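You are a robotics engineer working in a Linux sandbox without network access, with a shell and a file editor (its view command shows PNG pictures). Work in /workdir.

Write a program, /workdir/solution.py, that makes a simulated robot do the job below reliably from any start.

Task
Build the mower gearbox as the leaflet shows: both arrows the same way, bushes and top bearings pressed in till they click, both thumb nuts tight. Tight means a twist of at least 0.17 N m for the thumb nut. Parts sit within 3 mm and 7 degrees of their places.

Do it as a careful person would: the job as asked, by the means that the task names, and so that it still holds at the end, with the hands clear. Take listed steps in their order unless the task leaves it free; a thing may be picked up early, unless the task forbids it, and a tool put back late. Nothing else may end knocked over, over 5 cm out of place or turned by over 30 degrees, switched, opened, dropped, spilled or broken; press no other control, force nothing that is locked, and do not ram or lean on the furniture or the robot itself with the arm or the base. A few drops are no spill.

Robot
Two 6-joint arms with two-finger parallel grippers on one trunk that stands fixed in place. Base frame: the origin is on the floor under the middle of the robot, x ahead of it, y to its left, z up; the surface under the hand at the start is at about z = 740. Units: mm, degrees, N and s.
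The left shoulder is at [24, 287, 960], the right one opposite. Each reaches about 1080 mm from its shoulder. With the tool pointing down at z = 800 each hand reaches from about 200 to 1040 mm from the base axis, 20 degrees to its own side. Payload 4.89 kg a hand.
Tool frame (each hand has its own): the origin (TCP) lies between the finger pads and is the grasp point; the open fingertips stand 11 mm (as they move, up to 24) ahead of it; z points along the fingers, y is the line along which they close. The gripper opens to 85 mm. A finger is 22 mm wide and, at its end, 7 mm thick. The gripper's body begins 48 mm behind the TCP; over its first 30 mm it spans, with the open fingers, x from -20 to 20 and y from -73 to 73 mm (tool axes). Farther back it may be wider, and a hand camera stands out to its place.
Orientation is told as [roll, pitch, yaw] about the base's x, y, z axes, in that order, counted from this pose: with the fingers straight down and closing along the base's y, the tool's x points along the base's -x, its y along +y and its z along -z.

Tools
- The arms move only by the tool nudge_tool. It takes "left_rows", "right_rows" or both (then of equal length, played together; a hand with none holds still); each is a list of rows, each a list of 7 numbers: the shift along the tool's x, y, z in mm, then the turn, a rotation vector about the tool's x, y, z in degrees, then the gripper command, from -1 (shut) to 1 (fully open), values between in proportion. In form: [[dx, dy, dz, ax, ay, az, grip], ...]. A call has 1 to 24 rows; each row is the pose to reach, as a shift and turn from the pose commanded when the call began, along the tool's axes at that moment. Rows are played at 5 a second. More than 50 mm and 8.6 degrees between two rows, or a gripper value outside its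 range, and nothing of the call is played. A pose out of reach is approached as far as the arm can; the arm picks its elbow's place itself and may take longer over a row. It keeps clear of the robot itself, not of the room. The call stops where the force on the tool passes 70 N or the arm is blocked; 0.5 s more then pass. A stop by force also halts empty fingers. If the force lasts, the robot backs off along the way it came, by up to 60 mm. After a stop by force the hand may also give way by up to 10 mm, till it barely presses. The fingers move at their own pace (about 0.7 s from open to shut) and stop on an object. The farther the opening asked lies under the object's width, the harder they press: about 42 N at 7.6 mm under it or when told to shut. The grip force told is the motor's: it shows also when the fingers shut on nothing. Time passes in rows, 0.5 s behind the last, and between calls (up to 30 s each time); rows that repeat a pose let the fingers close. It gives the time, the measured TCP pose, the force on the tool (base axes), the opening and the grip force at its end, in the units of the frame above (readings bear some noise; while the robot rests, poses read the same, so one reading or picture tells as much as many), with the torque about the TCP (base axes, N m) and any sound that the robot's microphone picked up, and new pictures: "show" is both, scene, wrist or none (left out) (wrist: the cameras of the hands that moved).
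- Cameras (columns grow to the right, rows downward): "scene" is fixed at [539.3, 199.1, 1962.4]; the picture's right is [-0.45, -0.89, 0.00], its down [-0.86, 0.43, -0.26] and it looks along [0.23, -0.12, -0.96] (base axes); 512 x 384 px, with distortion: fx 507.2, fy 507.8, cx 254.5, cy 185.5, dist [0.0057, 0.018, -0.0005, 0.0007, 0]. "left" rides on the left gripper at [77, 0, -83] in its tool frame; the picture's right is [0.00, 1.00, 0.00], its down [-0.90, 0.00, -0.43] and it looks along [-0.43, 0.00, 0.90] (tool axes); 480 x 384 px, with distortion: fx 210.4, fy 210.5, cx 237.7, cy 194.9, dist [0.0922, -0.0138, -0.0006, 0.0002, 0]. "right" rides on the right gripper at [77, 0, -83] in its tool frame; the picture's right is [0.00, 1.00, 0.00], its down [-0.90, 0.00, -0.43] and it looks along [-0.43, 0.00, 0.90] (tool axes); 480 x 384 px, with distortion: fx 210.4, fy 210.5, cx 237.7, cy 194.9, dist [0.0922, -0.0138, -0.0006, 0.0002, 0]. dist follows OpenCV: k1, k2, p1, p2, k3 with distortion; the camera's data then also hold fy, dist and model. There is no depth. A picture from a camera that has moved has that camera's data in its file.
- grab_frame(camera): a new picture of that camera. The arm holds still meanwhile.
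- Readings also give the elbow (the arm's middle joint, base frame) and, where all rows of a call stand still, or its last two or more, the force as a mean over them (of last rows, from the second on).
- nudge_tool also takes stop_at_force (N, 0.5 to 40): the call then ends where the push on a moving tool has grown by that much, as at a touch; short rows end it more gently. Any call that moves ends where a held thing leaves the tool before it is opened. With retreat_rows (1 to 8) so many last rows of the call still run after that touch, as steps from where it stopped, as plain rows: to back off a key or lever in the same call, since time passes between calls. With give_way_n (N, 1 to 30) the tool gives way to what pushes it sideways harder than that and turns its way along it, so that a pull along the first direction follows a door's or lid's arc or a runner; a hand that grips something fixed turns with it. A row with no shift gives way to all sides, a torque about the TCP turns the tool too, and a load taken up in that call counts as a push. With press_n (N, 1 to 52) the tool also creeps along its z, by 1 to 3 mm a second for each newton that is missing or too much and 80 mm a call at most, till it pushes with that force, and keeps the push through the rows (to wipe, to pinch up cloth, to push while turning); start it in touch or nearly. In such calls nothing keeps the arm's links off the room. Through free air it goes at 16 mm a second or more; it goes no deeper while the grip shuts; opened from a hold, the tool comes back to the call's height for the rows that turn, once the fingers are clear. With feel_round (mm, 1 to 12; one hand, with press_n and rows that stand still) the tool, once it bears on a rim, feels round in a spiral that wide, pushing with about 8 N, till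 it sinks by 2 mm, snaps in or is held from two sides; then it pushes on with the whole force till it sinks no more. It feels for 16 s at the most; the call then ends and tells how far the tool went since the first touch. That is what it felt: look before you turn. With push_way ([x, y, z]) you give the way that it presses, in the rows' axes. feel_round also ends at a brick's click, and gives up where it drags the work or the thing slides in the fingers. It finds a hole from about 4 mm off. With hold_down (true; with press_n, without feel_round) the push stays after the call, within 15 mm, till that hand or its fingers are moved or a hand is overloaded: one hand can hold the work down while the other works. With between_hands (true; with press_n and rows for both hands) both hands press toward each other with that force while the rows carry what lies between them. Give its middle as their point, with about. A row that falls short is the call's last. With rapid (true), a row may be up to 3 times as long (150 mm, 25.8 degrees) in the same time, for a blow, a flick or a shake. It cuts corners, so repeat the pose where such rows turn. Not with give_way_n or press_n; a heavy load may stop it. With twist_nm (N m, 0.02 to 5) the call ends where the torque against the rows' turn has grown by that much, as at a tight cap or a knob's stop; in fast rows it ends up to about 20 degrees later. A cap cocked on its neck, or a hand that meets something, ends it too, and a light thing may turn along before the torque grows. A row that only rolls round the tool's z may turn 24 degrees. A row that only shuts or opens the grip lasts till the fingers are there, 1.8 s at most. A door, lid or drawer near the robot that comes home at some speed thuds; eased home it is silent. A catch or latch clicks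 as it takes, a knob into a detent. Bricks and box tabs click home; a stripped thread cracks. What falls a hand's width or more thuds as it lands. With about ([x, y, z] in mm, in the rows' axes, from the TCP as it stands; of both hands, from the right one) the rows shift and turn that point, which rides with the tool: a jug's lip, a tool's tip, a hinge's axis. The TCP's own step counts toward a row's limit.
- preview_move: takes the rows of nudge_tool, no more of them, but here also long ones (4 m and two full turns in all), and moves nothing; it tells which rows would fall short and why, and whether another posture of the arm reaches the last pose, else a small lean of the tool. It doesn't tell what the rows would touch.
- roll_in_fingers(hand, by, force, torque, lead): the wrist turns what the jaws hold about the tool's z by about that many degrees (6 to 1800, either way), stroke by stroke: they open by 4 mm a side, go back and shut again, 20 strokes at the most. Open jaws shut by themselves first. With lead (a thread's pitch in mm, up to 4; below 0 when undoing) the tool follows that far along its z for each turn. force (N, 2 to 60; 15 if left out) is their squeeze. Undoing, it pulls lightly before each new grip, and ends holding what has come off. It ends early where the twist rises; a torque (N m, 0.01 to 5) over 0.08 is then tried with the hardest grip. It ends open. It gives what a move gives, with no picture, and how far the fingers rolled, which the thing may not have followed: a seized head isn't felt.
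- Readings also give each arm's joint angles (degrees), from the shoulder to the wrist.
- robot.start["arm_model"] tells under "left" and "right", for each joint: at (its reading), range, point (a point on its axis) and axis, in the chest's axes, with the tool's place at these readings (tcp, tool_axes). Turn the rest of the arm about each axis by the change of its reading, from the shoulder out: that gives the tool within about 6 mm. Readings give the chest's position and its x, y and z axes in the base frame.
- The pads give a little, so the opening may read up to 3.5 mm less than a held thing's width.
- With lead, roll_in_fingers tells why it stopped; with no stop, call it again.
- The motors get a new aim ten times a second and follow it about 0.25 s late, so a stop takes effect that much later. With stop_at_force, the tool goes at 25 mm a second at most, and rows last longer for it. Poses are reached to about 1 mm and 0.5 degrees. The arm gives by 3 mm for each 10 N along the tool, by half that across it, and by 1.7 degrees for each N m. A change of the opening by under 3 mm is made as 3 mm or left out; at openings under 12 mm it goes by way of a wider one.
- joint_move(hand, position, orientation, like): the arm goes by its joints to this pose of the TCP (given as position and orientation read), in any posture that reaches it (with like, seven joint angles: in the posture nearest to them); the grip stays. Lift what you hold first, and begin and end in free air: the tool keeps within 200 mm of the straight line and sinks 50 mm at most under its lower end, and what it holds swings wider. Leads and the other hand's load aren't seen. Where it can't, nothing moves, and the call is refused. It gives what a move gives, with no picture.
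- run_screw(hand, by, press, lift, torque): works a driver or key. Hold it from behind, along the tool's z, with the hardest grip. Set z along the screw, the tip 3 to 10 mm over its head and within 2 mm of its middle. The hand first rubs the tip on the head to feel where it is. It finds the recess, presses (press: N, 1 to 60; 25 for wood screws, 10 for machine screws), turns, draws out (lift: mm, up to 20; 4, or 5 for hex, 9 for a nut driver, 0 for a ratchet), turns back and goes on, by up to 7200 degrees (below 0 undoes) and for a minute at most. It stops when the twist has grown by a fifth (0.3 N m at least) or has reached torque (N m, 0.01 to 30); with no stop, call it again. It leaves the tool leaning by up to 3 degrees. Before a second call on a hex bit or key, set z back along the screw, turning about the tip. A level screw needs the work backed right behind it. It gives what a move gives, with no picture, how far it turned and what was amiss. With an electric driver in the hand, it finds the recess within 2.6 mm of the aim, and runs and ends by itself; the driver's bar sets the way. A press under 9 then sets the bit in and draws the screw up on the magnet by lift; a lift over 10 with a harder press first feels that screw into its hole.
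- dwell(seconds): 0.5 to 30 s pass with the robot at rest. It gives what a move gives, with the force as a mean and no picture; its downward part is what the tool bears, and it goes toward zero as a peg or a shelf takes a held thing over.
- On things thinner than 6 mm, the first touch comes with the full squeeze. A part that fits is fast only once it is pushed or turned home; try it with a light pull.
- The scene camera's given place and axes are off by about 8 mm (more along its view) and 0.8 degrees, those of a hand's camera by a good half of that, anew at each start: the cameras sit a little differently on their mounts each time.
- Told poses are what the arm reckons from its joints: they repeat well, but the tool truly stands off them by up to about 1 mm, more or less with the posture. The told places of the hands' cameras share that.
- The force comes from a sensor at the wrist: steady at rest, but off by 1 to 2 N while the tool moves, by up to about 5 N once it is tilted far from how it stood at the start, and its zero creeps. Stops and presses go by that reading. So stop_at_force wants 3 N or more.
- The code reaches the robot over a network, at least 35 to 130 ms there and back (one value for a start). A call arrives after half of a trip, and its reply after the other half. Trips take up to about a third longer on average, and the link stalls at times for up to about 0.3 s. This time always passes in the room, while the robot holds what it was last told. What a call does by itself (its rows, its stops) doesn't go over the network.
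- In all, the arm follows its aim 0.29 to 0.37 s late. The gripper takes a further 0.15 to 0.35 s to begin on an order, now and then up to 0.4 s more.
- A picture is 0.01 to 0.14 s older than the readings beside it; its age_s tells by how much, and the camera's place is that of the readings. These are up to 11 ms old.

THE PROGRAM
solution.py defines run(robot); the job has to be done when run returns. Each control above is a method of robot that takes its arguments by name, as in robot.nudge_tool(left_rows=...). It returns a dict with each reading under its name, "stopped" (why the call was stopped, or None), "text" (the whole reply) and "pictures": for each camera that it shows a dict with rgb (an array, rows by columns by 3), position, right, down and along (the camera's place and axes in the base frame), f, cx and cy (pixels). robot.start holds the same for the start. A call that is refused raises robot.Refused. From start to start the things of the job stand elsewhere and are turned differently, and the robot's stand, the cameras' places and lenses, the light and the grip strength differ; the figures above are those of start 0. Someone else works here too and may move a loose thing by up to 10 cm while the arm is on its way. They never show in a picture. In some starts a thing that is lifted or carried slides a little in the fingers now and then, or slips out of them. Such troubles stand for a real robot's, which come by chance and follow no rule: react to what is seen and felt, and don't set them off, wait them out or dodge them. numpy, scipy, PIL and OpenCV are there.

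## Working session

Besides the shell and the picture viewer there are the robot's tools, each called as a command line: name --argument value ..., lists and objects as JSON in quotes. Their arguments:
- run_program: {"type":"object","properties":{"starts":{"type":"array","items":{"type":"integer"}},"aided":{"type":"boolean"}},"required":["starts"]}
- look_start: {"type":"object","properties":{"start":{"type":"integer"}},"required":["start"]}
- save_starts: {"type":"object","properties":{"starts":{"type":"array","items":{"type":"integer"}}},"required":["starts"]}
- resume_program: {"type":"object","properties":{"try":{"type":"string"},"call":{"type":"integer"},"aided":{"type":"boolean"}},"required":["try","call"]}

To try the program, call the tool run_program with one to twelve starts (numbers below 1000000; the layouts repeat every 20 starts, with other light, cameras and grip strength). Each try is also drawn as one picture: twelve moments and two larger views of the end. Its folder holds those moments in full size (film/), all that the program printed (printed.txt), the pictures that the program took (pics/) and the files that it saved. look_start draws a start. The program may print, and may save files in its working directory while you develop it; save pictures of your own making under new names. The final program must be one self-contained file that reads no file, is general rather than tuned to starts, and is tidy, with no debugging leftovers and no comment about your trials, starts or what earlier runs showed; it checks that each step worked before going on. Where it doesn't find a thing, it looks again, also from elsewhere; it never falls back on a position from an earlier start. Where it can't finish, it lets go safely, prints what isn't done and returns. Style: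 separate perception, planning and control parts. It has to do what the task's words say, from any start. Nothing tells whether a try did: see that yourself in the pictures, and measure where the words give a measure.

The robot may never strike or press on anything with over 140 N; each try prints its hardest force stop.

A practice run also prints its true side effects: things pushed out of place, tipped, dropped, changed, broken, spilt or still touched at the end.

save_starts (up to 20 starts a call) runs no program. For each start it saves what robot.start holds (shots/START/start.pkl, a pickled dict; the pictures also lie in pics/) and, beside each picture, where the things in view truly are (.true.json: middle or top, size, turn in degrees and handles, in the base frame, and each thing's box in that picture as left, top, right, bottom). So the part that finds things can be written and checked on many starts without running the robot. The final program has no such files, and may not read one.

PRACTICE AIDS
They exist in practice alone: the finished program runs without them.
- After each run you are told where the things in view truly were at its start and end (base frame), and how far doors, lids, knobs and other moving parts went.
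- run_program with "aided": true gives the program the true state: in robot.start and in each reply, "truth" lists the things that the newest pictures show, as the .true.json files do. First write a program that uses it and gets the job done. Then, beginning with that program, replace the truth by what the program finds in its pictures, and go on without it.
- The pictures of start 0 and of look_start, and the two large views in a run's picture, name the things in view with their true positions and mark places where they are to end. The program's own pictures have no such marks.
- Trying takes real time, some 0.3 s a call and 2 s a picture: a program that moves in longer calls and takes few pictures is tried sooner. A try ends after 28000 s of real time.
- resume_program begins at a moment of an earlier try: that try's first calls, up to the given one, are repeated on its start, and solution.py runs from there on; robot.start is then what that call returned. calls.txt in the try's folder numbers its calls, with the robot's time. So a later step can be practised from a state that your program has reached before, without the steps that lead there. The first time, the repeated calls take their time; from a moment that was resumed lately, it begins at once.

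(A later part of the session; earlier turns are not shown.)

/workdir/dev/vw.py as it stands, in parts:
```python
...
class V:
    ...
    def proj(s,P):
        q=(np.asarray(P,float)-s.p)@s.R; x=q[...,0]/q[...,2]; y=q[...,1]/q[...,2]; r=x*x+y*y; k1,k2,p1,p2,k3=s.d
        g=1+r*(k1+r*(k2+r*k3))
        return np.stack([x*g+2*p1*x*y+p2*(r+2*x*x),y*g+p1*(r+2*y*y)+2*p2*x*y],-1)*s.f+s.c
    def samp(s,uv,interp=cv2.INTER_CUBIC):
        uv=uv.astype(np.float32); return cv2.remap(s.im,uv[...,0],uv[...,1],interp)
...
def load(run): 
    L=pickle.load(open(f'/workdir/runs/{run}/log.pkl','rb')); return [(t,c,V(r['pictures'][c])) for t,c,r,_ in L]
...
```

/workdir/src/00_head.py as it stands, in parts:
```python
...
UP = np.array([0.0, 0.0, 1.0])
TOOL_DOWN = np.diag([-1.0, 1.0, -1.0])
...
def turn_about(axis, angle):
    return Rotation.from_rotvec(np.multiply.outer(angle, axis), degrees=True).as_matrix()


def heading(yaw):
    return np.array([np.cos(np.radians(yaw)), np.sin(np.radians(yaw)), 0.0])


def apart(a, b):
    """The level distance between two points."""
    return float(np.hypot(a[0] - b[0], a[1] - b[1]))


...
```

run_program --starts '[0,2,4,10]' --aided true

```text
start 0: the program ran to its end; ended at 65 s after 53 calls; force stops 0; side effects: none; picture: runs/006_start0/film.png
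truly, at the start (base frame, mm): gearbox base middle [877.0, -93.0, 783.0], turned 3.0 degrees; long shaft middle [873.0, 214.0, 793.0], turned -61.0 degrees; short shaft middle [893.0, 179.0, 783.0], turned -61.0 degrees; short shaft middle [912.0, 144.0, 783.0], turned -61.0 degrees; gear spacer middle [620.0, 157.0, 746.0], turned -111.0 degrees; large gear middle [759.0, 596.0, 752.0], turned -103.0 degrees; double gear middle [717.0, 454.0, 756.0], turned 126.0 degrees; small gear middle [634.0, 340.0, 750.0], turned 124.0 degrees; gearbox cover middle [918.0, -306.0, 768.0], turned 166.0 degrees; hollow dowel middle [719.0, 308.0, 751.0], turned -96.0 degrees; hollow dowel middle [979.0, 263.0, 751.0], turned -133.0 degrees; belt pulley middle [744.0, -326.0, 751.0], turned -168.0 degrees; bronze bush middle [916.0, 6.0, 749.0], turned -116.0 degrees; bronze bush middle [645.0, 90.0, 749.0], turned 92.0 degrees; bronze bush middle [741.0, 119.0, 749.0], turned 80.0 degrees; top bearing middle [736.0, -237.0, 748.0], turned 147.0 degrees
truly, at the end (base frame, mm): gearbox base middle [877.0, -93.0, 783.0], turned 3.0 degrees; long shaft middle [873.0, 214.0, 793.0], turned -61.0 degrees; short shaft middle [893.0, 179.0, 783.0], turned -61.0 degrees; short shaft middle [912.0, 144.0, 783.0], turned -61.0 degrees; gear spacer middle [620.0, 157.0, 746.0], turned -111.0 degrees; large gear middle [759.0, 596.0, 752.0], turned -103.0 degrees; double gear middle [717.0, 454.0, 756.0], turned 126.0 degrees; small gear middle [634.0, 340.0, 750.0], turned 124.0 degrees; gearbox cover middle [918.0, -306.0, 768.0], turned 166.0 degrees; hollow dowel middle [719.0, 308.0, 751.0], turned -96.0 degrees; hollow dowel middle [979.0, 263.0, 751.0], turned -133.0 degrees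; belt pulley middle [744.0, -326.0, 751.0], turned -168.0 degrees; bronze bush middle [916.0, 6.0, 749.0], turned -116.0 degrees; bronze bush middle [645.0, 90.0, 749.0], turned 92.0 degrees; bronze bush middle [741.0, 119.0, 749.0], turned 80.0 degrees; top bearing middle [736.0, -237.0, 748.0], turned 147.0 degrees
  resync left [-19.9    1.52   9.  ] None
  resync left [-2.71 47.    3.29] None
  resync left [37.47 72.07  8.8 ] None
  resync left [20.57 45.7   6.66] None

start 2: the program ran to its end; ended at 53 s after 53 calls; force stops 0; side effects: none; picture: runs/006_start2/film.png
truly, at the start (base frame, mm): gearbox base middle [932.0, -42.0, 783.0], turned 62.0 degrees; long shaft middle [930.0, 230.0, 793.0], turned -97.0 degrees; short shaft middle [925.0, 190.0, 783.0], turned -97.0 degrees; short shaft middle [920.0, 151.0, 783.0], turned -97.0 degrees; gear spacer middle [860.0, 245.0, 746.0], turned -55.0 degrees; large gear middle [689.0, 237.0, 752.0], turned 73.0 degrees; double gear middle [1046.0, 270.0, 756.0], turned -92.0 degrees; small gear middle [801.0, 184.0, 750.0], turned -154.0 degrees; gearbox cover middle [949.0, -367.0, 768.0], turned -67.0 degrees; hollow dowel middle [637.0, 117.0, 751.0], turned -95.0 degrees; hollow dowel middle [794.0, -22.0, 751.0], turned 149.0 degrees; belt pulley middle [738.0, -460.0, 751.0], turned 23.0 degrees; bronze bush middle [806.0, 262.0, 749.0], turned 129.0 degrees; bronze bush middle [794.0, 400.0, 749.0], turned 129.0 degrees; bronze bush middle [768.0, 326.0, 749.0], turned 63.0 degrees; top bearing middle [783.0, 74.0, 748.0], turned 149.0 degrees
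truly, at the end (base frame, mm): gearbox base middle [932.0, -42.0, 783.0], turned 62.0 degrees; long shaft middle [930.0, 230.0, 793.0], turned -97.0 degrees; short shaft middle [925.0, 190.0, 783.0], turned -97.0 degrees; short shaft middle [920.0, 151.0, 783.0], turned -97.0 degrees; gear spacer middle [860.0, 245.0, 746.0], turned -55.0 degrees; large gear middle [689.0, 237.0, 752.0], turned 73.0 degrees; double gear middle [1046.0, 270.0, 756.0], turned -92.0 degrees; small gear middle [801.0, 184.0, 750.0], turned -154.0 degrees; gearbox cover middle [949.0, -367.0, 768.0], turned -67.0 degrees; hollow dowel middle [637.0, 117.0, 751.0], turned -95.0 degrees; hollow dowel middle [794.0, -22.0, 751.0], turned 149.0 degrees; belt pulley middle [738.0, -460.0, 751.0], turned 23.0 degrees; bronze bush middle [806.0, 262.0, 749.0], turned 129.0 degrees; bronze bush middle [794.0, 400.0, 749.0], turned 129.0 degrees; bronze bush middle [768.0, 326.0, 749.0], turned 63.0 degrees; top bearing middle [783.0, 74.0, 748.0], turned 149.0 degrees
  resync left [-15.64  -3.89   9.5 ] None
  resync left [-23.66  52.93   4.19] None
  resync left [32.13 71.03  9.1 ] None
  resync left [19.4  53.52  9.  ] None
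  resync right [-21.12  -4.8    7.36] None
  resync right [-13.11 -31.68   3.29] None
  resync right [  9.7  -69.49   9.1 ] None
  resync right [ 10.85 -34.06   6.66] None

start 4: the program ran to its end; ended at 56 s after 53 calls; force stops 0; side effects: none; picture: runs/006_start4/film.png
truly, at the start (base frame, mm): gearbox base middle [898.0, -29.0, 783.0], turned -123.0 degrees; long shaft middle [895.0, 229.0, 793.0], turned -80.0 degrees; short shaft middle [902.0, 190.0, 783.0], turned -80.0 degrees; short shaft middle [909.0, 151.0, 783.0], turned -80.0 degrees; gear spacer middle [739.0, 326.0, 746.0], turned 49.0 degrees; large gear middle [718.0, -8.0, 752.0], turned -106.0 degrees; double gear middle [773.0, 248.0, 756.0], turned -157.0 degrees; small gear middle [817.0, 341.0, 750.0], turned 176.0 degrees; gearbox cover middle [867.0, -327.0, 768.0], turned -1.0 degrees; hollow dowel middle [610.0, 67.0, 751.0], turned 111.0 degrees; hollow dowel middle [933.0, 286.0, 751.0], turned -121.0 degrees; belt pulley middle [719.0, -416.0, 751.0], turned -100.0 degrees; bronze bush middle [991.0, 310.0, 749.0], turned 129.0 degrees; bronze bush middle [741.0, 446.0, 749.0], turned 53.0 degrees; bronze bush middle [665.0, 75.0, 749.0], turned -54.0 degrees; top bearing middle [654.0, -401.0, 748.0], turned 104.0 degrees
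truly, at the end (base frame, mm): gearbox base middle [898.0, -29.0, 783.0], turned -123.0 degrees; long shaft middle [895.0, 229.0, 793.0], turned -80.0 degrees; short shaft middle [902.0, 190.0, 783.0], turned -80.0 degrees; short shaft middle [909.0, 151.0, 783.0], turned -80.0 degrees; gear spacer middle [739.0, 326.0, 746.0], turned 49.0 degrees; large gear middle [718.0, -8.0, 752.0], turned -106.0 degrees; double gear middle [773.0, 248.0, 756.0], turned -157.0 degrees; small gear middle [817.0, 341.0, 750.0], turned 176.0 degrees; gearbox cover middle [867.0, -327.0, 768.0], turned -1.0 degrees; hollow dowel middle [933.0, 286.0, 751.0], turned -121.0 degrees; belt pulley middle [719.0, -416.0, 751.0], turned -100.0 degrees; bronze bush middle [991.0, 310.0, 749.0], turned 129.0 degrees; bronze bush middle [741.0, 446.0, 749.0], turned 53.0 degrees; bronze bush middle [665.0, 75.0, 749.0], turned -54.0 degrees; top bearing middle [654.0, -401.0, 748.0], turned 104.0 degrees; top bearing middle [791.0, -244.0, 748.0], turned 114.0 degrees
  resync left [-20.91   5.93   6.56] None
  resync left [-10.16  33.03   3.29] None
  resync left [15.15 68.51  9.  ] None
  resync left [14.04 33.06  6.66] None
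  resync right [-6.66 -1.58  7.06] None
  resync right [  0.68 -26.44   3.19] None
  resync right [  0.59 -52.25   7.46] None

start 10: the program ran to its end; ended at 64 s after 53 calls; force stops 0; side effects: none; picture: runs/006_start10/film.png
truly, at the start (base frame, mm): gearbox base middle [832.0, 83.0, 783.0], turned -87.0 degrees; long shaft middle [902.0, 388.0, 793.0], turned -91.0 degrees; short shaft middle [901.0, 348.0, 783.0], turned -91.0 degrees; short shaft middle [900.0, 308.0, 783.0], turned -91.0 degrees; gear spacer middle [612.0, 300.0, 746.0], turned -76.0 degrees; large gear middle [958.0, 191.0, 752.0], turned 13.0 degrees; double gear middle [719.0, 453.0, 756.0], turned 115.0 degrees; small gear middle [726.0, 564.0, 750.0], turned -42.0 degrees; gearbox cover middle [948.0, -2.0, 768.0], turned 92.0 degrees; hollow dowel middle [714.0, 73.0, 751.0], turned 18.0 degrees; belt pulley middle [664.0, -239.0, 751.0], turned -113.0 degrees; bronze bush middle [652.0, 263.0, 749.0], turned 130.0 degrees; bronze bush middle [646.0, 149.0, 749.0], turned -34.0 degrees; bronze bush middle [718.0, 33.0, 749.0], turned -178.0 degrees; top bearing middle [655.0, -158.0, 748.0], turned -174.0 degrees; top bearing middle [948.0, -364.0, 748.0], turned 176.0 degrees
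truly, at the end (base frame, mm): gearbox base middle [832.0, 83.0, 783.0], turned -87.0 degrees; long shaft middle [902.0, 388.0, 793.0], turned -91.0 degrees; short shaft middle [901.0, 348.0, 783.0], turned -91.0 degrees; short shaft middle [900.0, 308.0, 783.0], turned -91.0 degrees; gear spacer middle [612.0, 300.0, 746.0], turned -76.0 degrees; large gear middle [958.0, 191.0, 752.0], turned 13.0 degrees; double gear middle [719.0, 453.0, 756.0], turned 115.0 degrees; small gear middle [726.0, 564.0, 750.0], turned -42.0 degrees; gearbox cover middle [948.0, -2.0, 768.0], turned 92.0 degrees; hollow dowel middle [858.0, 481.0, 751.0], turned -83.0 degrees; hollow dowel middle [714.0, 73.0, 751.0], turned 18.0 degrees; belt pulley middle [664.0, -239.0, 751.0], turned -113.0 degrees; bronze bush middle [652.0, 263.0, 749.0], turned 130.0 degrees; bronze bush middle [646.0, 149.0, 749.0], turned -34.0 degrees; bronze bush middle [718.0, 33.0, 749.0], turned -178.0 degrees; top bearing middle [655.0, -158.0, 748.0], turned -174.0 degrees
  resync right [-4.29 -2.53  7.86] None
  resync right [ 0.51 -9.29  7.66] None
```

```bash
cd /workdir; ls runs; tail -qn1 runs/00[6-9]*/calls.txt; cat runs/00[6-9]*/printed.txt | cut -c1-200 | head -30
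```

```text
002_start4
003_start0
004_start0
005_start0
006_start0
006_start10
006_start2
006_start4
53 64.8 s nudge_tool
53 64.4 s nudge_tool
53 53.4 s nudge_tool
53 55.7 s nudge_tool
  resync left [-19.9    1.52   9.  ] None
  resync left [-2.71 47.    3.29] None
  resync left [37.47 72.07  8.8 ] None
  resync left [20.57 45.7   6.66] None
  resync right [-4.29 -2.53  7.86] None
  resync right [ 0.51 -9.29  7.66] None
  resync left [-15.64  -3.89   9.5 ] None
  resync left [-23.66  52.93   4.19] None
  resync left [32.13 71.03  9.1 ] None
  resync left [19.4  53.52  9.  ] None
  resync right [-21.12  -4.8    7.36] None
  resync right [-13.11 -31.68   3.29] None
  resync right [  9.7  -69.49   9.1 ] None
  resync right [ 10.85 -34.06   6.66] None
  resync left [-20.91   5.93   6.56] None
  resync left [-10.16  33.03   3.29] None
  resync left [15.15 68.51  9.  ] None
  resync left [14.04 33.06  6.66] None
  resync right [-6.66 -1.58  7.06] None
  resync right [  0.68 -26.44   3.19] None
  resync right [  0.59 -52.25   7.46] None
```

```bash
cd /workdir; python3 - <<'E'
import pickle
L=pickle.load(open('runs/006_start0/log.pkl','rb'))
for t,c,r,last in L:
    if t=='calib': print(c,last['clock'],last[c+'_position'],last[c+'_orientation'],last[c+'_joint angles'],last['text'].split('\n')[-1][:300] if 'chest' not in last['text'].split('\n')[-1] else '')
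E
```

```text
left 24.4 [826.8, -43.7, 871.9] [-0.1, 22.1, 135.8] [20.2, 53.4, 0.0, 59.4, 133.1, 81.3, 157.5] 
left 26.6 [873.6, -44.9, 881.0] [-0.3, 13.5, 86.0] [18.1, 78.7, 0.0, 1.6, 83.9, 77.0, 104.6] 
left 27.7 [872.5, -45.2, 881.2] [-0.5, 13.2, 84.8] [18.2, 78.7, 0.0, 1.3, 83.6, 77.2, 103.5] 
left 28.8 [869.7, -45.5, 880.8] [-0.8, 13.4, 80.8] [18.2, 77.7, 0.0, 3.4, 84.1, 77.0, 99.5] 
left 29.9 [868.5, -45.2, 881.0] [-0.9, 13.4, 79.1] [18.2, 78.3, 0.0, 2.1, 83.0, 76.9, 97.7] 
right 49.7 [817.7, -131.6, 872.6] [-0.1, 22.0, -147.2] [8.6, 42.3, 0.0, 80.3, 142.8, 81.1, 157.4] 
right 52.4 [883.7, -121.0, 875.0] [0.1, 0.0, -76.9] [11.2, 62.1, 0.0, 34.0, 96.2, 90.0, 88.1] 
right 55.4 [874.9, -93.3, 877.9] [0.2, -14.9, 13.1] [13.0, 52.9, 0.0, 56.6, 124.3, 89.8, -0.1] 
right 58.4 [875.5, -63.8, 874.4] [0.1, 0.2, 93.0] [15.0, 66.2, 0.0, 26.0, 92.0, 90.2, -78.0] 
right 61.4 [848.5, -89.4, 874.4] [0.1, 0.1, 173.0] [13.8, 57.5, 0.0, 43.0, 100.7, 90.1, -159.3] 
```

```bash
cd /workdir
python3 - <<'E'
import sys; sys.path.insert(0,'dev')
from vw import *
out=[]
for s in (2,4,10):
    L=load(f'006_start{s}')
    X,Y=np.meshgrid(np.arange(1140,560,-1.),np.arange(780,-720,-1.),indexing='ij'); P=np.stack([X,Y,X*0+750],-1)
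    best=np.full(X.shape,1e9); M=np.zeros(X.shape+(3,))
    for t,c,v in L:
        if t!='survey': continue
        uv=v.proj(P); d=np.hypot(X-v.p[0],Y-v.p[1]); ok=(uv[...,0]>0)&(uv[...,0]<479)&(uv[...,1]>3)&((uv[...,1]<228)|((abs(uv[...,0]-238)<60)&(uv[...,1]<340)))&(d<best)&(d<330)
        M[ok]=v.samp(uv)[ok]; best[ok]=d[ok]
    out.append(np.clip(M,0,255).astype(np.uint8)[:,:,::-1])
cv2.imwrite('tmp/a.png',np.vstack(out[::2]))
E
```

```text
(no output)
```

View /workdir/tmp/a.png

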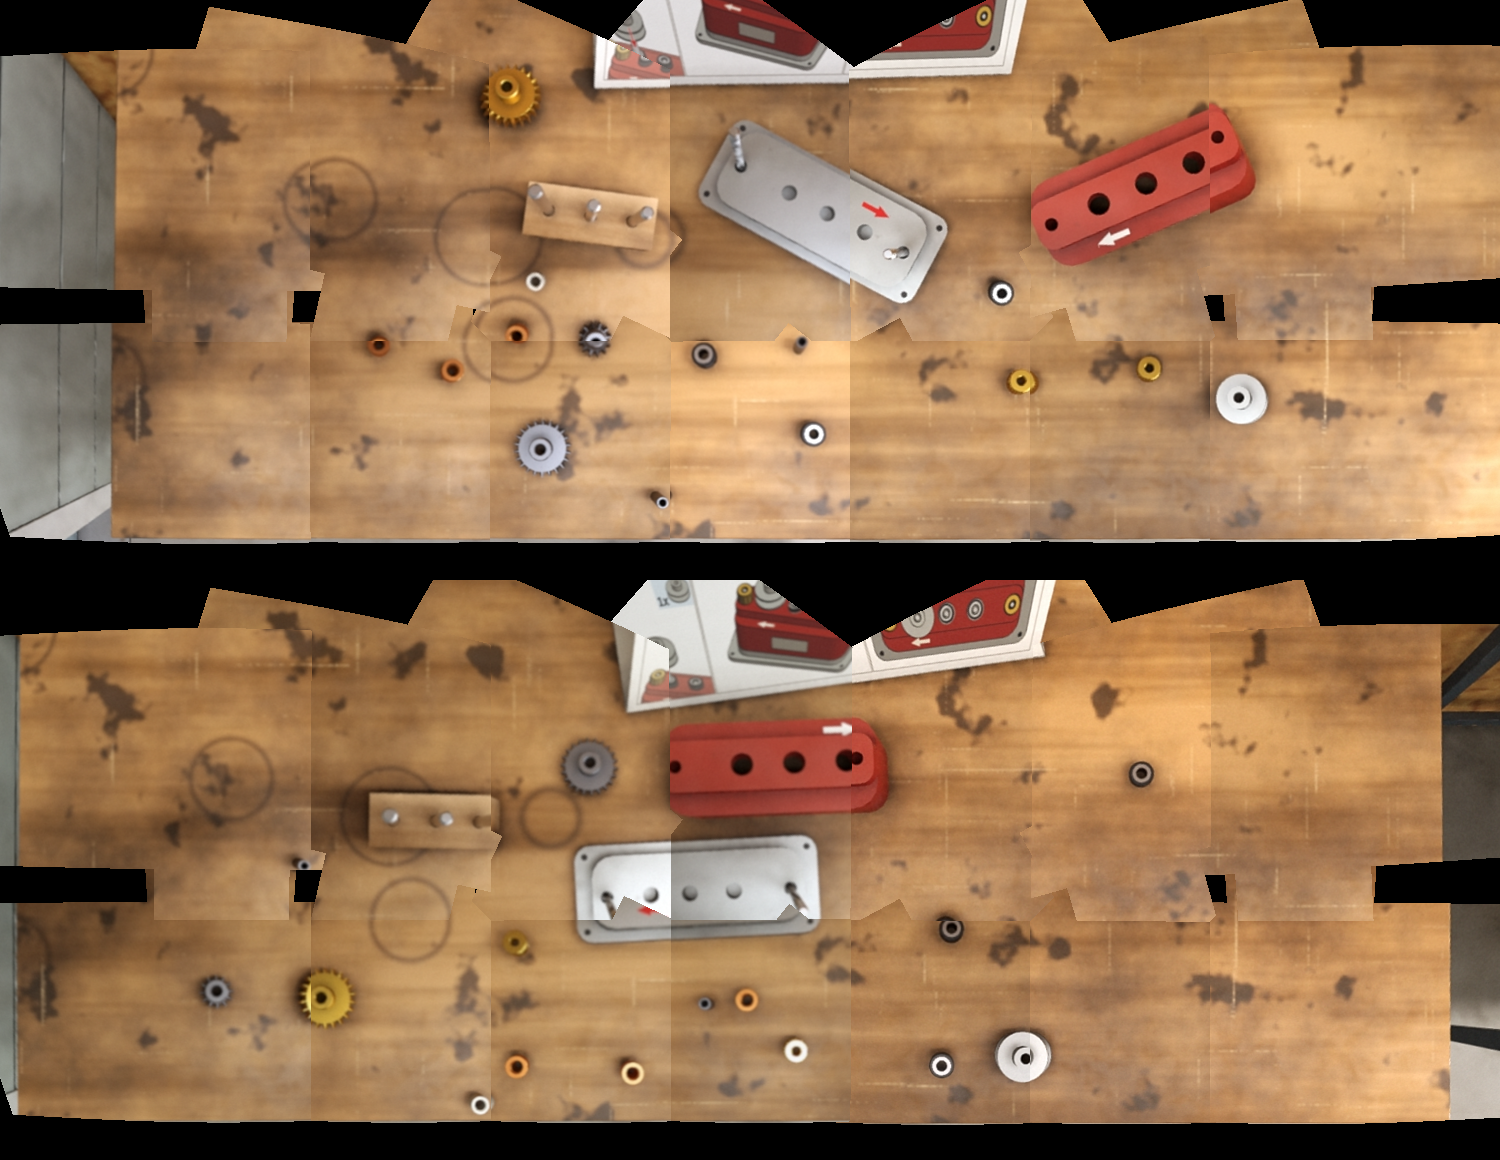

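```bash
cd /workdir; cat > src/10_view.py <<'E'
# ----------------------------------------------------------------------------------------------
# Perception: pictures and outlines
# ----------------------------------------------------------------------------------------------

def fingertip_lead(opening):
    """How far the fingertips stand ahead of the TCP."""
    return float(np.interp(opening, [0, 12, 21, 32, 42.5, 53, 64, 75, 85], [24.1, 24.4, 24.3, 23.7, 22.5, 20.7, 18.1, 14.9, 11.0]))


def hand_boxes(opening):
    """The hand as boxes (x, y and z spans in the tool frame); the last three lie behind the camera."""
    tip, gap = fingertip_lead(opening), opening / 2
    finger = [((-11, 11), (gap, gap + 7.5), (tip - 7, tip)),
              ((-11, 11), (gap, gap + 13.5), (tip - 38, tip - 7)),
              ((-19, 19), (gap, gap + 32), (tip - 56, tip - 38)),
              ((-20, 20), (14, max(gap + 32, 66)), (-90, tip - 56))]
    mirrored = [(x, (-y[1], -y[0]), z) for x, y, z in finger]
    return finger + mirrored + [((-20, 20), (-26, 26), (-100, -48)), ((60, 98), (-14, 14), (-118, -76)),
                                ((-58, -28), (-20, 20), (-118, -78)), ((-40, 40), (-40, 40), (-200, -98))]


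class Camera:
    """A hand camera with what has been learnt about it: its true mount and its colour cast."""

    def __init__(self):
        self.error = np.zeros(6)
        self.wood = np.zeros(2)
        self.told_mounts = []

    def told_mount(self):
        places, axes = zip(*self.told_mounts)
        return np.mean(places, 0), Rotation.from_matrix(np.array(axes)).mean().as_matrix()


class View:
    """One picture of a hand camera, with the pose of the tool that carried it."""

    def __init__(self, picture, camera, tool_place, tool_axes, opening):
        self.camera, self.opening = camera, opening
        self.rgb = np.asarray(picture['rgb'])
        self.told_place = np.array(picture['position'], float)
        self.told_axes = Rotation.from_matrix(np.array([picture['right'], picture['down'], picture['along']]).T).as_matrix()
        self.focus = np.array([picture['f'], picture.get('fy', picture['f'])])
        self.centre = np.array([picture['cx'], picture['cy']])
        self.lens = np.array(picture.get('dist', np.zeros(5)), float)
        camera.told_mounts.append((tool_axes.T @ (self.told_place - tool_place), tool_axes.T @ self.told_axes))
        place, axes = camera.told_mount()
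        self.tool_axes = self.told_axes @ axes.T
        self.tool_place = self.told_place - self.tool_axes @ place
        self.mount(camera.error)

    def mount(self, error):
        """Sets the camera off its told pose by a shift and a turn in its own axes."""
        self.eye = self.told_place + self.told_axes @ error[:3]
        self.axes = self.told_axes @ Rotation.from_rotvec(error[3:], degrees=True).as_matrix()
        self.cache = {}

    def cached(self, key, make):
        if key not in self.cache:
            self.cache[key] = make()
        return self.cache[key]

    def project(self, points):
        local = (points - self.eye) @ self.axes
        depth = np.maximum(local[..., 2], 1.0)
        x, y = np.clip(local[..., 0] / depth, -1.6, 1.6), np.clip(local[..., 1] / depth, -1.6, 1.6)
        k1, k2, p1, p2, k3 = self.lens
        r = x * x + y * y
        gain = 1 + r * (k1 + r * (k2 + r * k3))
        bent = np.stack([x * gain + 2 * p1 * x * y + p2 * (r + 2 * x * x), y * gain + p1 * (r + 2 * y * y) + 2 * p2 * x * y], -1)
        return bent * self.focus + self.centre

    def on_level(self, pixels, z):
        """Where the rays through these pixels meet the level z."""
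        matrix = np.array([[self.focus[0], 0, self.centre[0]], [0, self.focus[1], self.centre[1]], [0, 0, 1]])
        flat = cv2.undistortPoints(np.asarray(pixels, float).reshape(-1, 1, 2), matrix, self.lens)[:, 0]
        rays = np.c_[flat, np.ones(len(flat))] @ self.axes.T
        return self.eye + rays * ((z - self.eye[2]) / np.minimum(rays[:, 2], -1e-3))[:, None]

    @staticmethod
    def sample(image, pixels, method=cv2.INTER_LINEAR):
        flat = pixels.reshape(-1, 2).astype(np.float32)
        rows = -(-len(flat) // 4096)
        grid = np.resize(flat, (rows, min(len(flat), 4096), 2)) if len(flat) else np.zeros((1, 1, 2), np.float32)
        values = cv2.remap(image, grid, None, method).reshape(-1, *image.shape[2:])
        return values[:len(flat)].reshape(*pixels.shape[:-1], *image.shape[2:])

    @property
    def tones(self):
        """The picture on a scale where equal steps are about equally visible."""
        return self.cached('tones', lambda: np.log(self.rgb.astype(np.float32) + 25))

    @property
    def hues(self):
        """Per pixel, how much redder and how much bluer than the bench's wood it is."""
        def make():
            red, green, blue = np.log(cv2.GaussianBlur(self.rgb.astype(np.float32), (0, 0), 0.7) + 6).transpose(2, 0, 1)
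            return np.dstack([red - green, blue - green])
        return self.cached('hues', make) - self.camera.wood.astype(np.float32)

    @property
    def clear(self):
        """1 where the picture shows neither the hand nor its own border."""
        def make():
            mask = np.zeros(self.rgb.shape[:2], np.uint8)
            mask[5:-3, 3:-3] = 1
            for box in hand_boxes(self.opening)[:-3]:
                corners = np.array(list(itertools.product(*box))) @ self.tool_axes.T + self.tool_place
                hull = cv2.convexHull(np.round(self.project(corners)).astype(np.int32))
                cv2.fillConvexPoly(mask, hull, 0)
            return cv2.erode(mask, np.ones((3, 3), np.uint8)).astype(np.float32)
        return self.cached('clear', make)

    def sees(self, points):
        return self.sample(self.clear, self.project(points)) > 0.9

    def edge_field(self, blur):
        """Per pixel, the way towards the brighter side and the doubled angle across any edge of colour."""
        def make():
            smooth = cv2.GaussianBlur(self.tones, (0, 0), blur)
            gx, gy = (cv2.Scharr(smooth, -1, *order) / 32 for order in ((1, 0), (0, 1)))
            faint = (0.03 / np.hypot(blur, 0.7)) ** 2
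            xx, xy, yy = (gx * gx).mean(2), (gx * gy).mean(2), (gy * gy).mean(2)
            gx, gy = gx.mean(2), gy.mean(2)
            size, energy = np.sqrt(gx * gx + gy * gy + faint), xx + yy + faint
            return (np.dstack([gx / size, gy / size, (xx - yy) / energy, 2 * xy / energy]) * self.clear[..., None]).astype(np.float32)
        return self.cached(('edges', blur), make)


@dataclass
class Outline:
    """Points on a thing's edges with their tangents.

    Sign 1 means that the tangent's right side is the brighter one, -1 the darker one, 0 either.
    """
    points: np.ndarray
    tangents: np.ndarray
    signs: np.ndarray

    @staticmethod
    def circle(centre, radius, sign=0, count=28):
        angles = (np.arange(count) + 0.5) * 2 * np.pi / count
        out = np.c_[np.cos(angles), np.sin(angles), 0 * angles]
        return Outline(np.array(centre) + radius * out, np.cross(UP, out), np.full(count, sign))

    @staticmethod
    def line(start, end, sign=0, spacing=4.0):
        start, way = np.array(start, float), np.subtract(end, start)
        count = max(1, round(np.linalg.norm(way) / spacing))
        steps = (np.arange(count)[:, None] + 0.5) / count
        return Outline(start + steps * way, np.tile(way / np.linalg.norm(way), (count, 1)), np.full(count, sign))

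    @staticmethod
    def polygon(corners, z, sign=0, spacing=4.0):
        return Outline.join([Outline.line((*a, z), (*b, z), sign, spacing) for a, b in zip(corners, corners[1:] + corners[:1])])

    @staticmethod
    def join(outlines):
        return Outline(*(np.concatenate([getattr(o, name) for o in outlines]) for name in ('points', 'tangents', 'signs')))

    def only(self, chosen):
        return Outline(self.points[chosen], self.tangents[chosen], self.signs[chosen])

    def placed(self, place, axes=np.eye(3)):
        return Outline(self.points @ axes.T + place, self.tangents @ axes.T, self.signs)

    def in_picture(self, view):
        """The outline's pixels, and their unit normals towards the tangents' right side."""
        pixels = view.project(self.points)
        along = view.project(self.points + 0.1 * self.tangents) - pixels
        return pixels, np.c_[-along[:, 1], along[:, 0]] / np.maximum(np.linalg.norm(along, axis=1, keepdims=True), 1e-9)


def match(view, outline, shifts, blur):
    """For each shift of the outline, the sum of its points' agreement with the picture's edges (each up to 1)."""
    _, normals = outline.in_picture(view)
    nx, ny = normals.T
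    either = outline.signs == 0
    weights = np.c_[nx * outline.signs, ny * outline.signs, (nx * nx - ny * ny) * either, 2 * nx * ny * either]
    pixels = view.project(outline.points + np.asarray(shifts)[:, None])
    return np.einsum('spk,pk->s', view.sample(view.edge_field(blur), pixels), weights)


def level_grid(half, step):
    """Level shifts that fill a square."""
    line = np.arange(-round(half / step), round(half / step) + 1) * step
    return np.array([(x, y, 0.0) for x in line for y in line])


def trace(view, outline, reach):
    """Finds the picture's edges next to an outline: their pixels, their normals and which were found."""
    pixels, normals = outline.in_picture(view)
    steps = np.arange(-reach - 1.75, reach + 1.8, 0.25)
    profile = view.sample(view.cached('float', lambda: view.rgb.astype(np.float32)),
                          pixels[:, None] + steps[:, None] * normals[:, None], cv2.INTER_CUBIC)
    slope = 4 * gaussian_filter1d(profile, 2.0, axis=1, order=1, mode='nearest')[:, 6:-6]
    signs = outline.signs[:, None]
    strength = np.where(signs == 0, np.sqrt((slope ** 2).mean(2)), slope.mean(2) * signs)
    peaks = (strength[:, 1:-1] >= strength[:, :-2]) & (strength[:, 1:-1] >= strength[:, 2:])
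    best = (peaks * strength[:, 1:-1] * np.exp(-0.5 * (steps[7:-7] / reach) ** 2)).argmax(1)
    rows = np.arange(len(best))
    before, top, after = (strength[rows, best + k] for k in range(3))
    offset = steps[7:-7][best] + 0.125 * (before - after) / np.minimum(before - 2 * top + after, -1e-6)
    found = peaks[rows, best] & (top > 3.5) & (view.sample(view.clear, pixels) > 0.9)
    return pixels + np.where(found, offset, 0)[:, None] * normals, normals, found


@dataclass
class Fit:
    values: np.ndarray
    share: float
    count: int
    doubt: np.ndarray


def fit_outline(views, outline_for, pose_of, start, slack, reaches=(2.0, 1.25)):
    """Moves an outline onto the edges of pictures.

    outline_for(view, values) gives the thing's visible outline in its own frame, pose_of(values) its place
    and axes, and slack how far each value may be off its start. The fit tells which share of the outline lies on edges.
    """
    start = values = np.array(start, float)
    for reach in reaches:
        traced, visible = [], 0
        for view in views:
            outline = outline_for(view, values)
            placed = outline.placed(*pose_of(values))
            pixels, normals, found = trace(view, placed, reach)
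            traced.append((view, outline.points[found], pixels[found], normals[found]))
            visible += view.sees(placed.points).sum()

        def misses(trial):
            place, axes = pose_of(trial)
            off = [((view.project(points @ axes.T + place) - pixels) * normals).sum(1) for view, points, pixels, normals in traced]
            return np.concatenate(off + [0.3 * (trial - start) / slack])

        result = least_squares(misses, values, loss=soft_loss(len(start)), f_scale=0.3 * reach, x_scale='jac', max_nfev=15)
        values = result.x
    hits = int((np.abs(result.fun[:-len(start)]) < 0.6).sum())
    doubt = 0.3 * np.sqrt(np.diag(np.linalg.pinv(result.jac.T @ result.jac)))
    return Fit(values, hits / max(visible, 1), hits, doubt)


def soft_loss(plain):
    """A loss that shrugs off stray edges, but is a plain square for the last terms."""
    def loss(squares):
        rho = np.array([np.log1p(squares), 1 / (1 + squares), np.zeros_like(squares)])
        rho[0, -plain:], rho[1, -plain:] = squares[-plain:], 1
        return rho
    return loss


E
cat > src/05_kit.py <<'E'
# ----------------------------------------------------------------------------------------------
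# The kit. The base's and the cover's own frames lie under their middle hole, x along the arrow.
# ----------------------------------------------------------------------------------------------

BENCH_Z = 740.0
HOLES = (43.125, 0.0, -43.125)
STUDS = (86.25, -98.25)
BODY_MIDDLE = -6.0
FLANGE_TOP, DECK_TOP, STUD_TOP = 7.0, 18.0, 87.0
COVER_SHOULDER, COVER_TOP = 44.0, 56.0


E
cat > src/12_base.py <<'E'
# ----------------------------------------------------------------------------------------------
# Perception: the base, the cover and the cameras' mounts
# ----------------------------------------------------------------------------------------------

@dataclass(frozen=True)
class Frame:
    """The place and heading of a thing that stands level."""
    place: np.ndarray
    yaw: float

    @property
    def axes(self):
        return turn_about(UP, self.yaw)

    def point(self, along, across=0.0, height=0.0):
        return self.place + self.axes @ [along, across, height]

    def local(self, points):
        return (points - self.place) @ self.axes


def level_pose(values):
    return values[:3], turn_about(UP, values[3])


def arrow_outline(tail, across, z, sign):
    corners = [(0, -2.5), (17, -2.5), (17, -6.2), (30, 0), (17, 6.2), (17, 2.5), (0, 2.5)]
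    return Outline.polygon([(tail + x, across + y) for x, y in corners], z, sign, 3.0)


def straight_sides(half_length, half_width, corner, z, spacing=5.0):
    """The straight stretches round a rounded rectangle about the body's middle, counter-clockwise."""
    a, b, m = half_length, half_width, BODY_MIDDLE
    ends = [((m - a + corner, -b), (m + a - corner, -b)), ((m + a, corner - b), (m + a, b - corner)),
            ((m + a - corner, b), (m - a + corner, b)), ((m - a, b - corner), (m - a, corner - b))]
    return Outline.join([Outline.line((*p, z), (*q, z), 0, spacing) for p, q in ends])


def facing_away(outline, eye):
    """The stretches of a counter-clockwise top edge whose side wall the eye cannot see."""
    return outline.only((np.cross(outline.tangents, UP) * (eye - outline.points)).sum(1) < 0)


def hidden_by_block(points, eye, half_width, top):
    """Which points lie behind the gearbox's body, if that is so wide and reaches up to top."""
    heights = np.linspace(points[:, 2] + 0.5, top, 8)
    on_ray = points + ((heights - points[:, 2]) / (eye[2] - points[:, 2]))[..., None] * (eye - points)
    corner = np.maximum(np.abs(on_ray[..., :2] - [BODY_MIDDLE, 0]) - [106 - 22, half_width - 22], 0)
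    return (np.linalg.norm(corner, axis=-1) < 23).any(0) & (points[:, 2] < top - 1)


def base_outline(eye, bare=True, covered=False):
    """The base's edges as seen from eye, in the base's own frame."""
    dots = [Outline.circle((BODY_MIDDLE + x, y, FLANGE_TOP), 3.25, 1, 14) for x in (-112.2, 112.2) for y in (-39.1, 39.1)]
    edges = dots + [facing_away(straight_sides(122, 50, 16, FLANGE_TOP), eye)]
    if not covered:
        edges += [arrow_outline(28.3, 24.0, DECK_TOP, 1)]
    if bare:
        edges += [Outline.circle((x, 0, DECK_TOP), 7.8, 1) for x in HOLES] + [Outline.circle((x, 0, DECK_TOP), 6.25, 1, 20) for x in STUDS]
    outline = Outline.join(edges)
    return outline.only(~hidden_by_block(outline.points, eye, 40, DECK_TOP + covered * COVER_SHOULDER))


def cover_outline(eye, bare=True):
    """The cover's edges as seen from eye, in the cover's own frame."""
    edges = [straight_sides(106, 21, 16, COVER_TOP), facing_away(straight_sides(106, 40, 30, COVER_SHOULDER), eye),
             arrow_outline(29.0, 30.3, COVER_SHOULDER, -1)]
    if bare:
        edges += [Outline.circle((x, 0, COVER_TOP), 9.3, 1) for x in HOLES] + [Outline.circle((x, 0, COVER_TOP), 5.4, 1, 20) for x in STUDS]
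    outline = Outline.join(edges)
    return outline.only(~hidden_by_block(outline.points, eye, 21, COVER_TOP))


def locate_body(views, outline_from, guess, spread=4.0, swing=2.0, heights=(0.0,)):
    """Finds the base or the cover within so many mm and degrees of a guess. Gives its frame and the fit."""
    for blur, step, turn in ((2.5, 2.5, 2.0), (1.0, 1.0, 0.7)):
        shifts, trials = level_grid(spread, step), []
        for height, yaw in itertools.product(heights, guess.yaw + turn * np.arange(-round(swing / turn), round(swing / turn) + 1)):
            frame = Frame(guess.place + height * UP, yaw)
            scores = sum(match(view, outline_from(frame.local(view.eye)).placed(frame.place, frame.axes), shifts, blur) for view in views)
            trials.append((scores.max(), Frame(frame.place + shifts[scores.argmax()], yaw)))
        guess = max(trials, key=lambda trial: trial[0])[1]
        spread, swing, heights = 3.0, 1.4, (0.0,) if len(heights) == 1 else (-2.0, 0.0, 2.0)
    fit = fit_outline(views, lambda view, _: outline_from(guess.local(view.eye)), level_pose,
                      [*guess.place, guess.yaw], [5, 5, 1 if len(heights) == 1 else 5, 5])
    return Frame(fit.values[:3], fit.values[3]), fit


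class Chart:
    """Something that pictures show, laid out over the bench and averaged over those pictures."""
    STEP = 3.0
    XS, YS = np.arange(500.0, 1230.0, STEP), np.arange(-820.0, 820.0, STEP)

    def __init__(self, views, image_of, z):
        points = np.stack(np.broadcast_arrays(self.XS[:, None], self.YS[None], z), -1)
        total, self.weight = np.zeros(points.shape[:2]), np.zeros(points.shape[:2])
        for view in views:
            steep = (view.eye[2] - z) / np.linalg.norm(points - view.eye, axis=-1)
            near = steep > 0.55
            pixels = view.project(points[near])
            weight = view.sample(view.clear, pixels) * steep[near] ** 6
            total[near] += weight * view.sample(image_of(view).astype(np.float32), pixels)
            self.weight[near] += weight
        self.seen = self.weight > 1e-3
        self.values = (total / np.maximum(self.weight, 1e-6)).astype(np.float32)

    def places(self, chosen):
        rows, columns = np.nonzero(chosen)
        return np.c_[self.XS[rows], self.YS[columns]]

    def oblongs(self, half_length, half_width, count=3):
        """The middles and headings where the chart is most like a lone oblong of this size."""
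        signed = np.where(self.seen, self.values - 0.5, 0).astype(np.float32)
        line = np.arange(-50, 51) * self.STEP
        yaws, scores = np.arange(0.0, 180.0, 4.0), []
        for yaw in yaws:
            x, y = line[:, None], line[None]
            c, s, _ = heading(yaw)
            outside = np.maximum(np.abs(c * x + s * y) - half_length, np.abs(c * y - s * x) - half_width)
            inner, rim = outside < 0, (outside > 6) & (outside < 20)
            scores.append(cv2.filter2D(signed, -1, (inner / inner.sum() - rim / rim.sum()).astype(np.float32), borderType=cv2.BORDER_CONSTANT))
        best, turned = np.max(scores, 0), np.argmax(scores, 0)
        rows, columns = np.nonzero((best == maximum_filter(best, 31)) & (best > 0.4))
        order = np.argsort(-best[rows, columns])[:count]
        return [(np.array([self.XS[r], self.YS[c], BENCH_Z]), yaws[turned[r, c]]) for r, c in zip(rows[order], columns[order])]


def greyness(view):
    return np.clip((view.hues[..., 1] - 0.17) / 0.2, 0, 1)


def redness(view):
    return np.clip((view.hues[..., 0] - 0.25) / 0.2, 0, 1)


def learn_wood(views):
    """Takes the commonest hue of a camera's pictures of the bench as that of the wood."""
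    camera = views[0].camera
    hues = np.concatenate([view.hues[view.clear > 0][::7] for view in views]) + camera.wood
    warmth = hues[:, 0] - hues[:, 1]
    camera.wood = np.median(hues[warmth > 0.6 * np.percentile(warmth, 75)], 0)


def best_views(views, point, count):
    """The views that show a point most squarely."""
    seeing = [view for view in views if view.sees(point + level_grid(40, 20)).mean() > 0.5]
    return sorted(seeing, key=lambda view: apart(view.eye, point))[:count]


def find_body(views, outline_from, tint, level, half_size, heights=(0.0,)):
    """Searches pictures of the bench for the base or the cover, by colour first and then by its edges."""
    found = []
    for middle, yaw in Chart(views, tint, BENCH_Z + level).oblongs(*half_size):
        for view, turn in itertools.product(best_views(views, middle, 2), (yaw, yaw + 180)):
            guess = Frame(middle - BODY_MIDDLE * heading(turn), turn)
            found.append(locate_body([view], outline_from, guess, 20.0, 6.0, heights))
        if any(fit.share > 0.6 for _, fit in found):
            break
    found = [(frame, fit) for frame, fit in found if fit.share > 0.45 and fit.count > 70]
    return max(found, key=lambda pair: pair[1].count)[0] if found else None


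def calibrate(views, guess):
    """Finds a camera's true mount from pictures of the bare base. Gives the base's frame, or None."""
    camera = views[0].camera
    frames = [locate_body([view], base_outline, guess, 25.0, 4.0, (-12.0, -6.0, 0.0, 6.0, 12.0)) for view in views]
    good = [(view, frame) for view, (frame, fit) in zip(views, frames) if fit.share > 0.45 and fit.count > 60]
    if len(good) < 4:
        return None
    values = np.r_[camera.error, guess.place[:2], BENCH_Z, guess.yaw]
    for reach in (2.0, 1.5, 1.25):
        traced = []
        for view, frame in good:
            outline = base_outline(frame.local(view.eye))
            pixels, normals, found = trace(view, outline.placed(frame.place, frame.axes), reach)
            traced.append((view, outline.points[found], pixels[found], normals[found]))

        def misses(trial):
            place, axes = level_pose(trial[6:])
            off = []
            for view, points, pixels, normals in traced:
                view.mount(trial[:6])
                off.append(((view.project(points @ axes.T + place) - pixels) * normals).sum(1))
            return off + [[3 * (trial[8] - BENCH_Z)]]

        values = least_squares(lambda trial: np.concatenate(misses(trial)), values, loss=soft_loss(1), f_scale=0.3 * reach, x_scale='jac').x
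        errors = [np.median(np.abs(off)) for off in misses(values)[:-1]]
        base = Frame(values[6:9], values[9])
        good = [(view, base) for view, _ in good]
    agreed = max(errors) < 0.35
    if agreed:
        camera.error = values[:6]
    for view in views:
        view.mount(camera.error)
    return base if agreed else None


E
cat > dev/per.py <<'E'
import glob,pickle,time,json,sys
src=''.join(open(f).read() for f in sorted(glob.glob('/workdir/src/*.py')))
exec(compile(src,'/workdir/tmp/all.py','exec')); open('/workdir/tmp/all.py','w').write(src)
np.set_printoptions(suppress=True, precision=2, linewidth=200)
def load(run):
    L=pickle.load(open(f'/workdir/runs/{run}/log.pkl','rb')); cams={'left':Camera(),'right':Camera()}; out=[]
    for t,c,r,last in L:
        if c=='scene': continue
        R=Rotation.from_euler('xyz',last[c+'_orientation'],degrees=True).as_matrix()@TOOL_DOWN
        v=View(r['pictures'][c],cams[c],np.array(last[c+'_position']),R,last[c+'_grip_width']); v.tag=t; v.side=c; v.truth=r.get('truth'); out.append(v)
    return out,cams
def draw(v,outlines,f=2,box=None,mask=False):
    im=v.rgb[:,:,::-1].copy()
    if mask: im[v.clear<.5]=im[v.clear<.5]*0.6+np.array([100,0,0])
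    im=cv2.resize(im,None,fx=f,fy=f,interpolation=cv2.INTER_CUBIC)
    for o in outlines:
        for u in v.project(o.points): cv2.circle(im,tuple(np.round((u+.5)*f*16-8).astype(int).tolist()),12,(0,255,0),-1,cv2.LINE_AA,4)
    if box is not None:
        c,r=box; c=v.project(np.array(c,float)); im=cv2.getRectSubPix(im,(int(2*r*f),int(2*r*f)),tuple((c*f).tolist()))
    return im
def sheet(ims,n,path='/workdir/tmp/a.png'):
    ims=list(ims); ims+=[ims[0]*0]*(-len(ims)%n); cv2.imwrite(path,np.vstack([np.hstack(ims[i:i+n]) for i in range(0,len(ims),n)]))
E
python3 - <<'E'
import sys; sys.path.insert(0,'dev')
from per import *
ims=[]
for s in (0,2,4,10):
    VS,cams=load(f'006_start{s}'); S=[v for v in VS if v.tag=='survey']
    t=time.time()
    for h in cams: learn_wood([v for v in S if v.side==h])
    b=find_body(S,base_outline,greyness,12,(122,50),(-10.,0.,10.)); print(s,cams['left'].wood,cams['right'].wood,b,time.time()-t)
    for h in cams:
        t=time.time(); C=[v for v in VS if v.tag=='calib' and v.side==h]; r=calibrate(C,b); print(h,r,cams[h].error,time.time()-t)
        if r and h=='right' and s in(0,10): ims+=[draw(v,[base_outline(r.local(v.eye)).placed(r.place,r.axes)],1.5,mask=True) for v in C[1:3]]
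    for v in S: v.mount(v.camera.error)
    t=time.time(); print('cover',find_body(S,cover_outline,redness,44,(106,40)),time.time()-t)
sheet(ims,2)
E
```

```text
0 [ 0.24 -0.4 ] [ 0.26 -0.37] Frame(place=array([871.08, -94.75, 737.68]), yaw=np.float64(182.39371113521787)) 1.2904748916625977
left Frame(place=array([870.69, -93.68, 740.01]), yaw=np.float64(181.90721255573536)) [ 0.58  0.73 -2.31 -0.05 -0.28  0.42] 1.5721054077148438
right Frame(place=array([871.23, -93.  , 740.26]), yaw=np.float64(182.6997778172086)) [ 4.91  0.24 12.21 -0.1  -0.34 -0.59] 1.5935218334197998
cover Frame(place=array([ 924.1 , -307.17,  740.12]), yaw=np.float64(345.81884697611775)) 0.7393779754638672
2 [ 0.28 -0.36] [ 0.27 -0.37] Frame(place=array([928.3 , -46.9 , 734.36]), yaw=np.float64(242.0939100553193)) 1.1815237998962402
left Frame(place=array([929.79, -46.38, 740.  ]), yaw=np.float64(242.91432994961286)) [-0.44  0.07 -5.73  0.55 -0.09 -1.55] 1.5426654815673828
right Frame(place=array([930.29, -46.94, 740.03]), yaw=np.float64(241.29426982780652)) [ 1.71 -2.73 -6.02 -0.31 -0.29  0.74] 1.5820939540863037
cover Frame(place=array([ 947.39, -362.41,  739.55]), yaw=np.float64(112.67375327486103)) 0.7405073642730713
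4 [ 0.34 -0.49] [ 0.28 -0.42] Frame(place=array([901.73, -28.07, 739.08]), yaw=np.float64(56.45602875114051)) 1.1823513507843018
left Frame(place=array([901.11, -23.21, 740.01]), yaw=np.float64(57.34522986112043)) [-4.5   3.06 -0.55 -0.11  0.41 -0.81] 1.5631730556488037
right Frame(place=array([901.34, -23.32, 740.  ]), yaw=np.float64(56.27218273218351)) [-1.89  5.33  2.17  0.11 -0.61  0.02] 1.478806972503662
cover Frame(place=array([ 861.26, -326.54,  740.16]), yaw=np.float64(178.4850244878493)) 0.7321600914001465
10 [ 0.29 -0.41] [ 0.31 -0.42] Frame(place=array([828.9 ,  88.47, 738.08]), yaw=np.float64(93.1015507427637)) 1.1667430400848389
left None [0. 0. 0. 0. 0. 0.] 1.5925960540771484
right Frame(place=array([830.67,  88.78, 740.6 ]), yaw=np.float64(92.97064814206799)) [ 0.65  0.9  -4.54  0.07  0.61  0.14] 1.623520851135254
cover Frame(place=array([946.07,  -7.55, 736.83]), yaw=np.float64(272.15227093961505)) 0.7596409320831299
```

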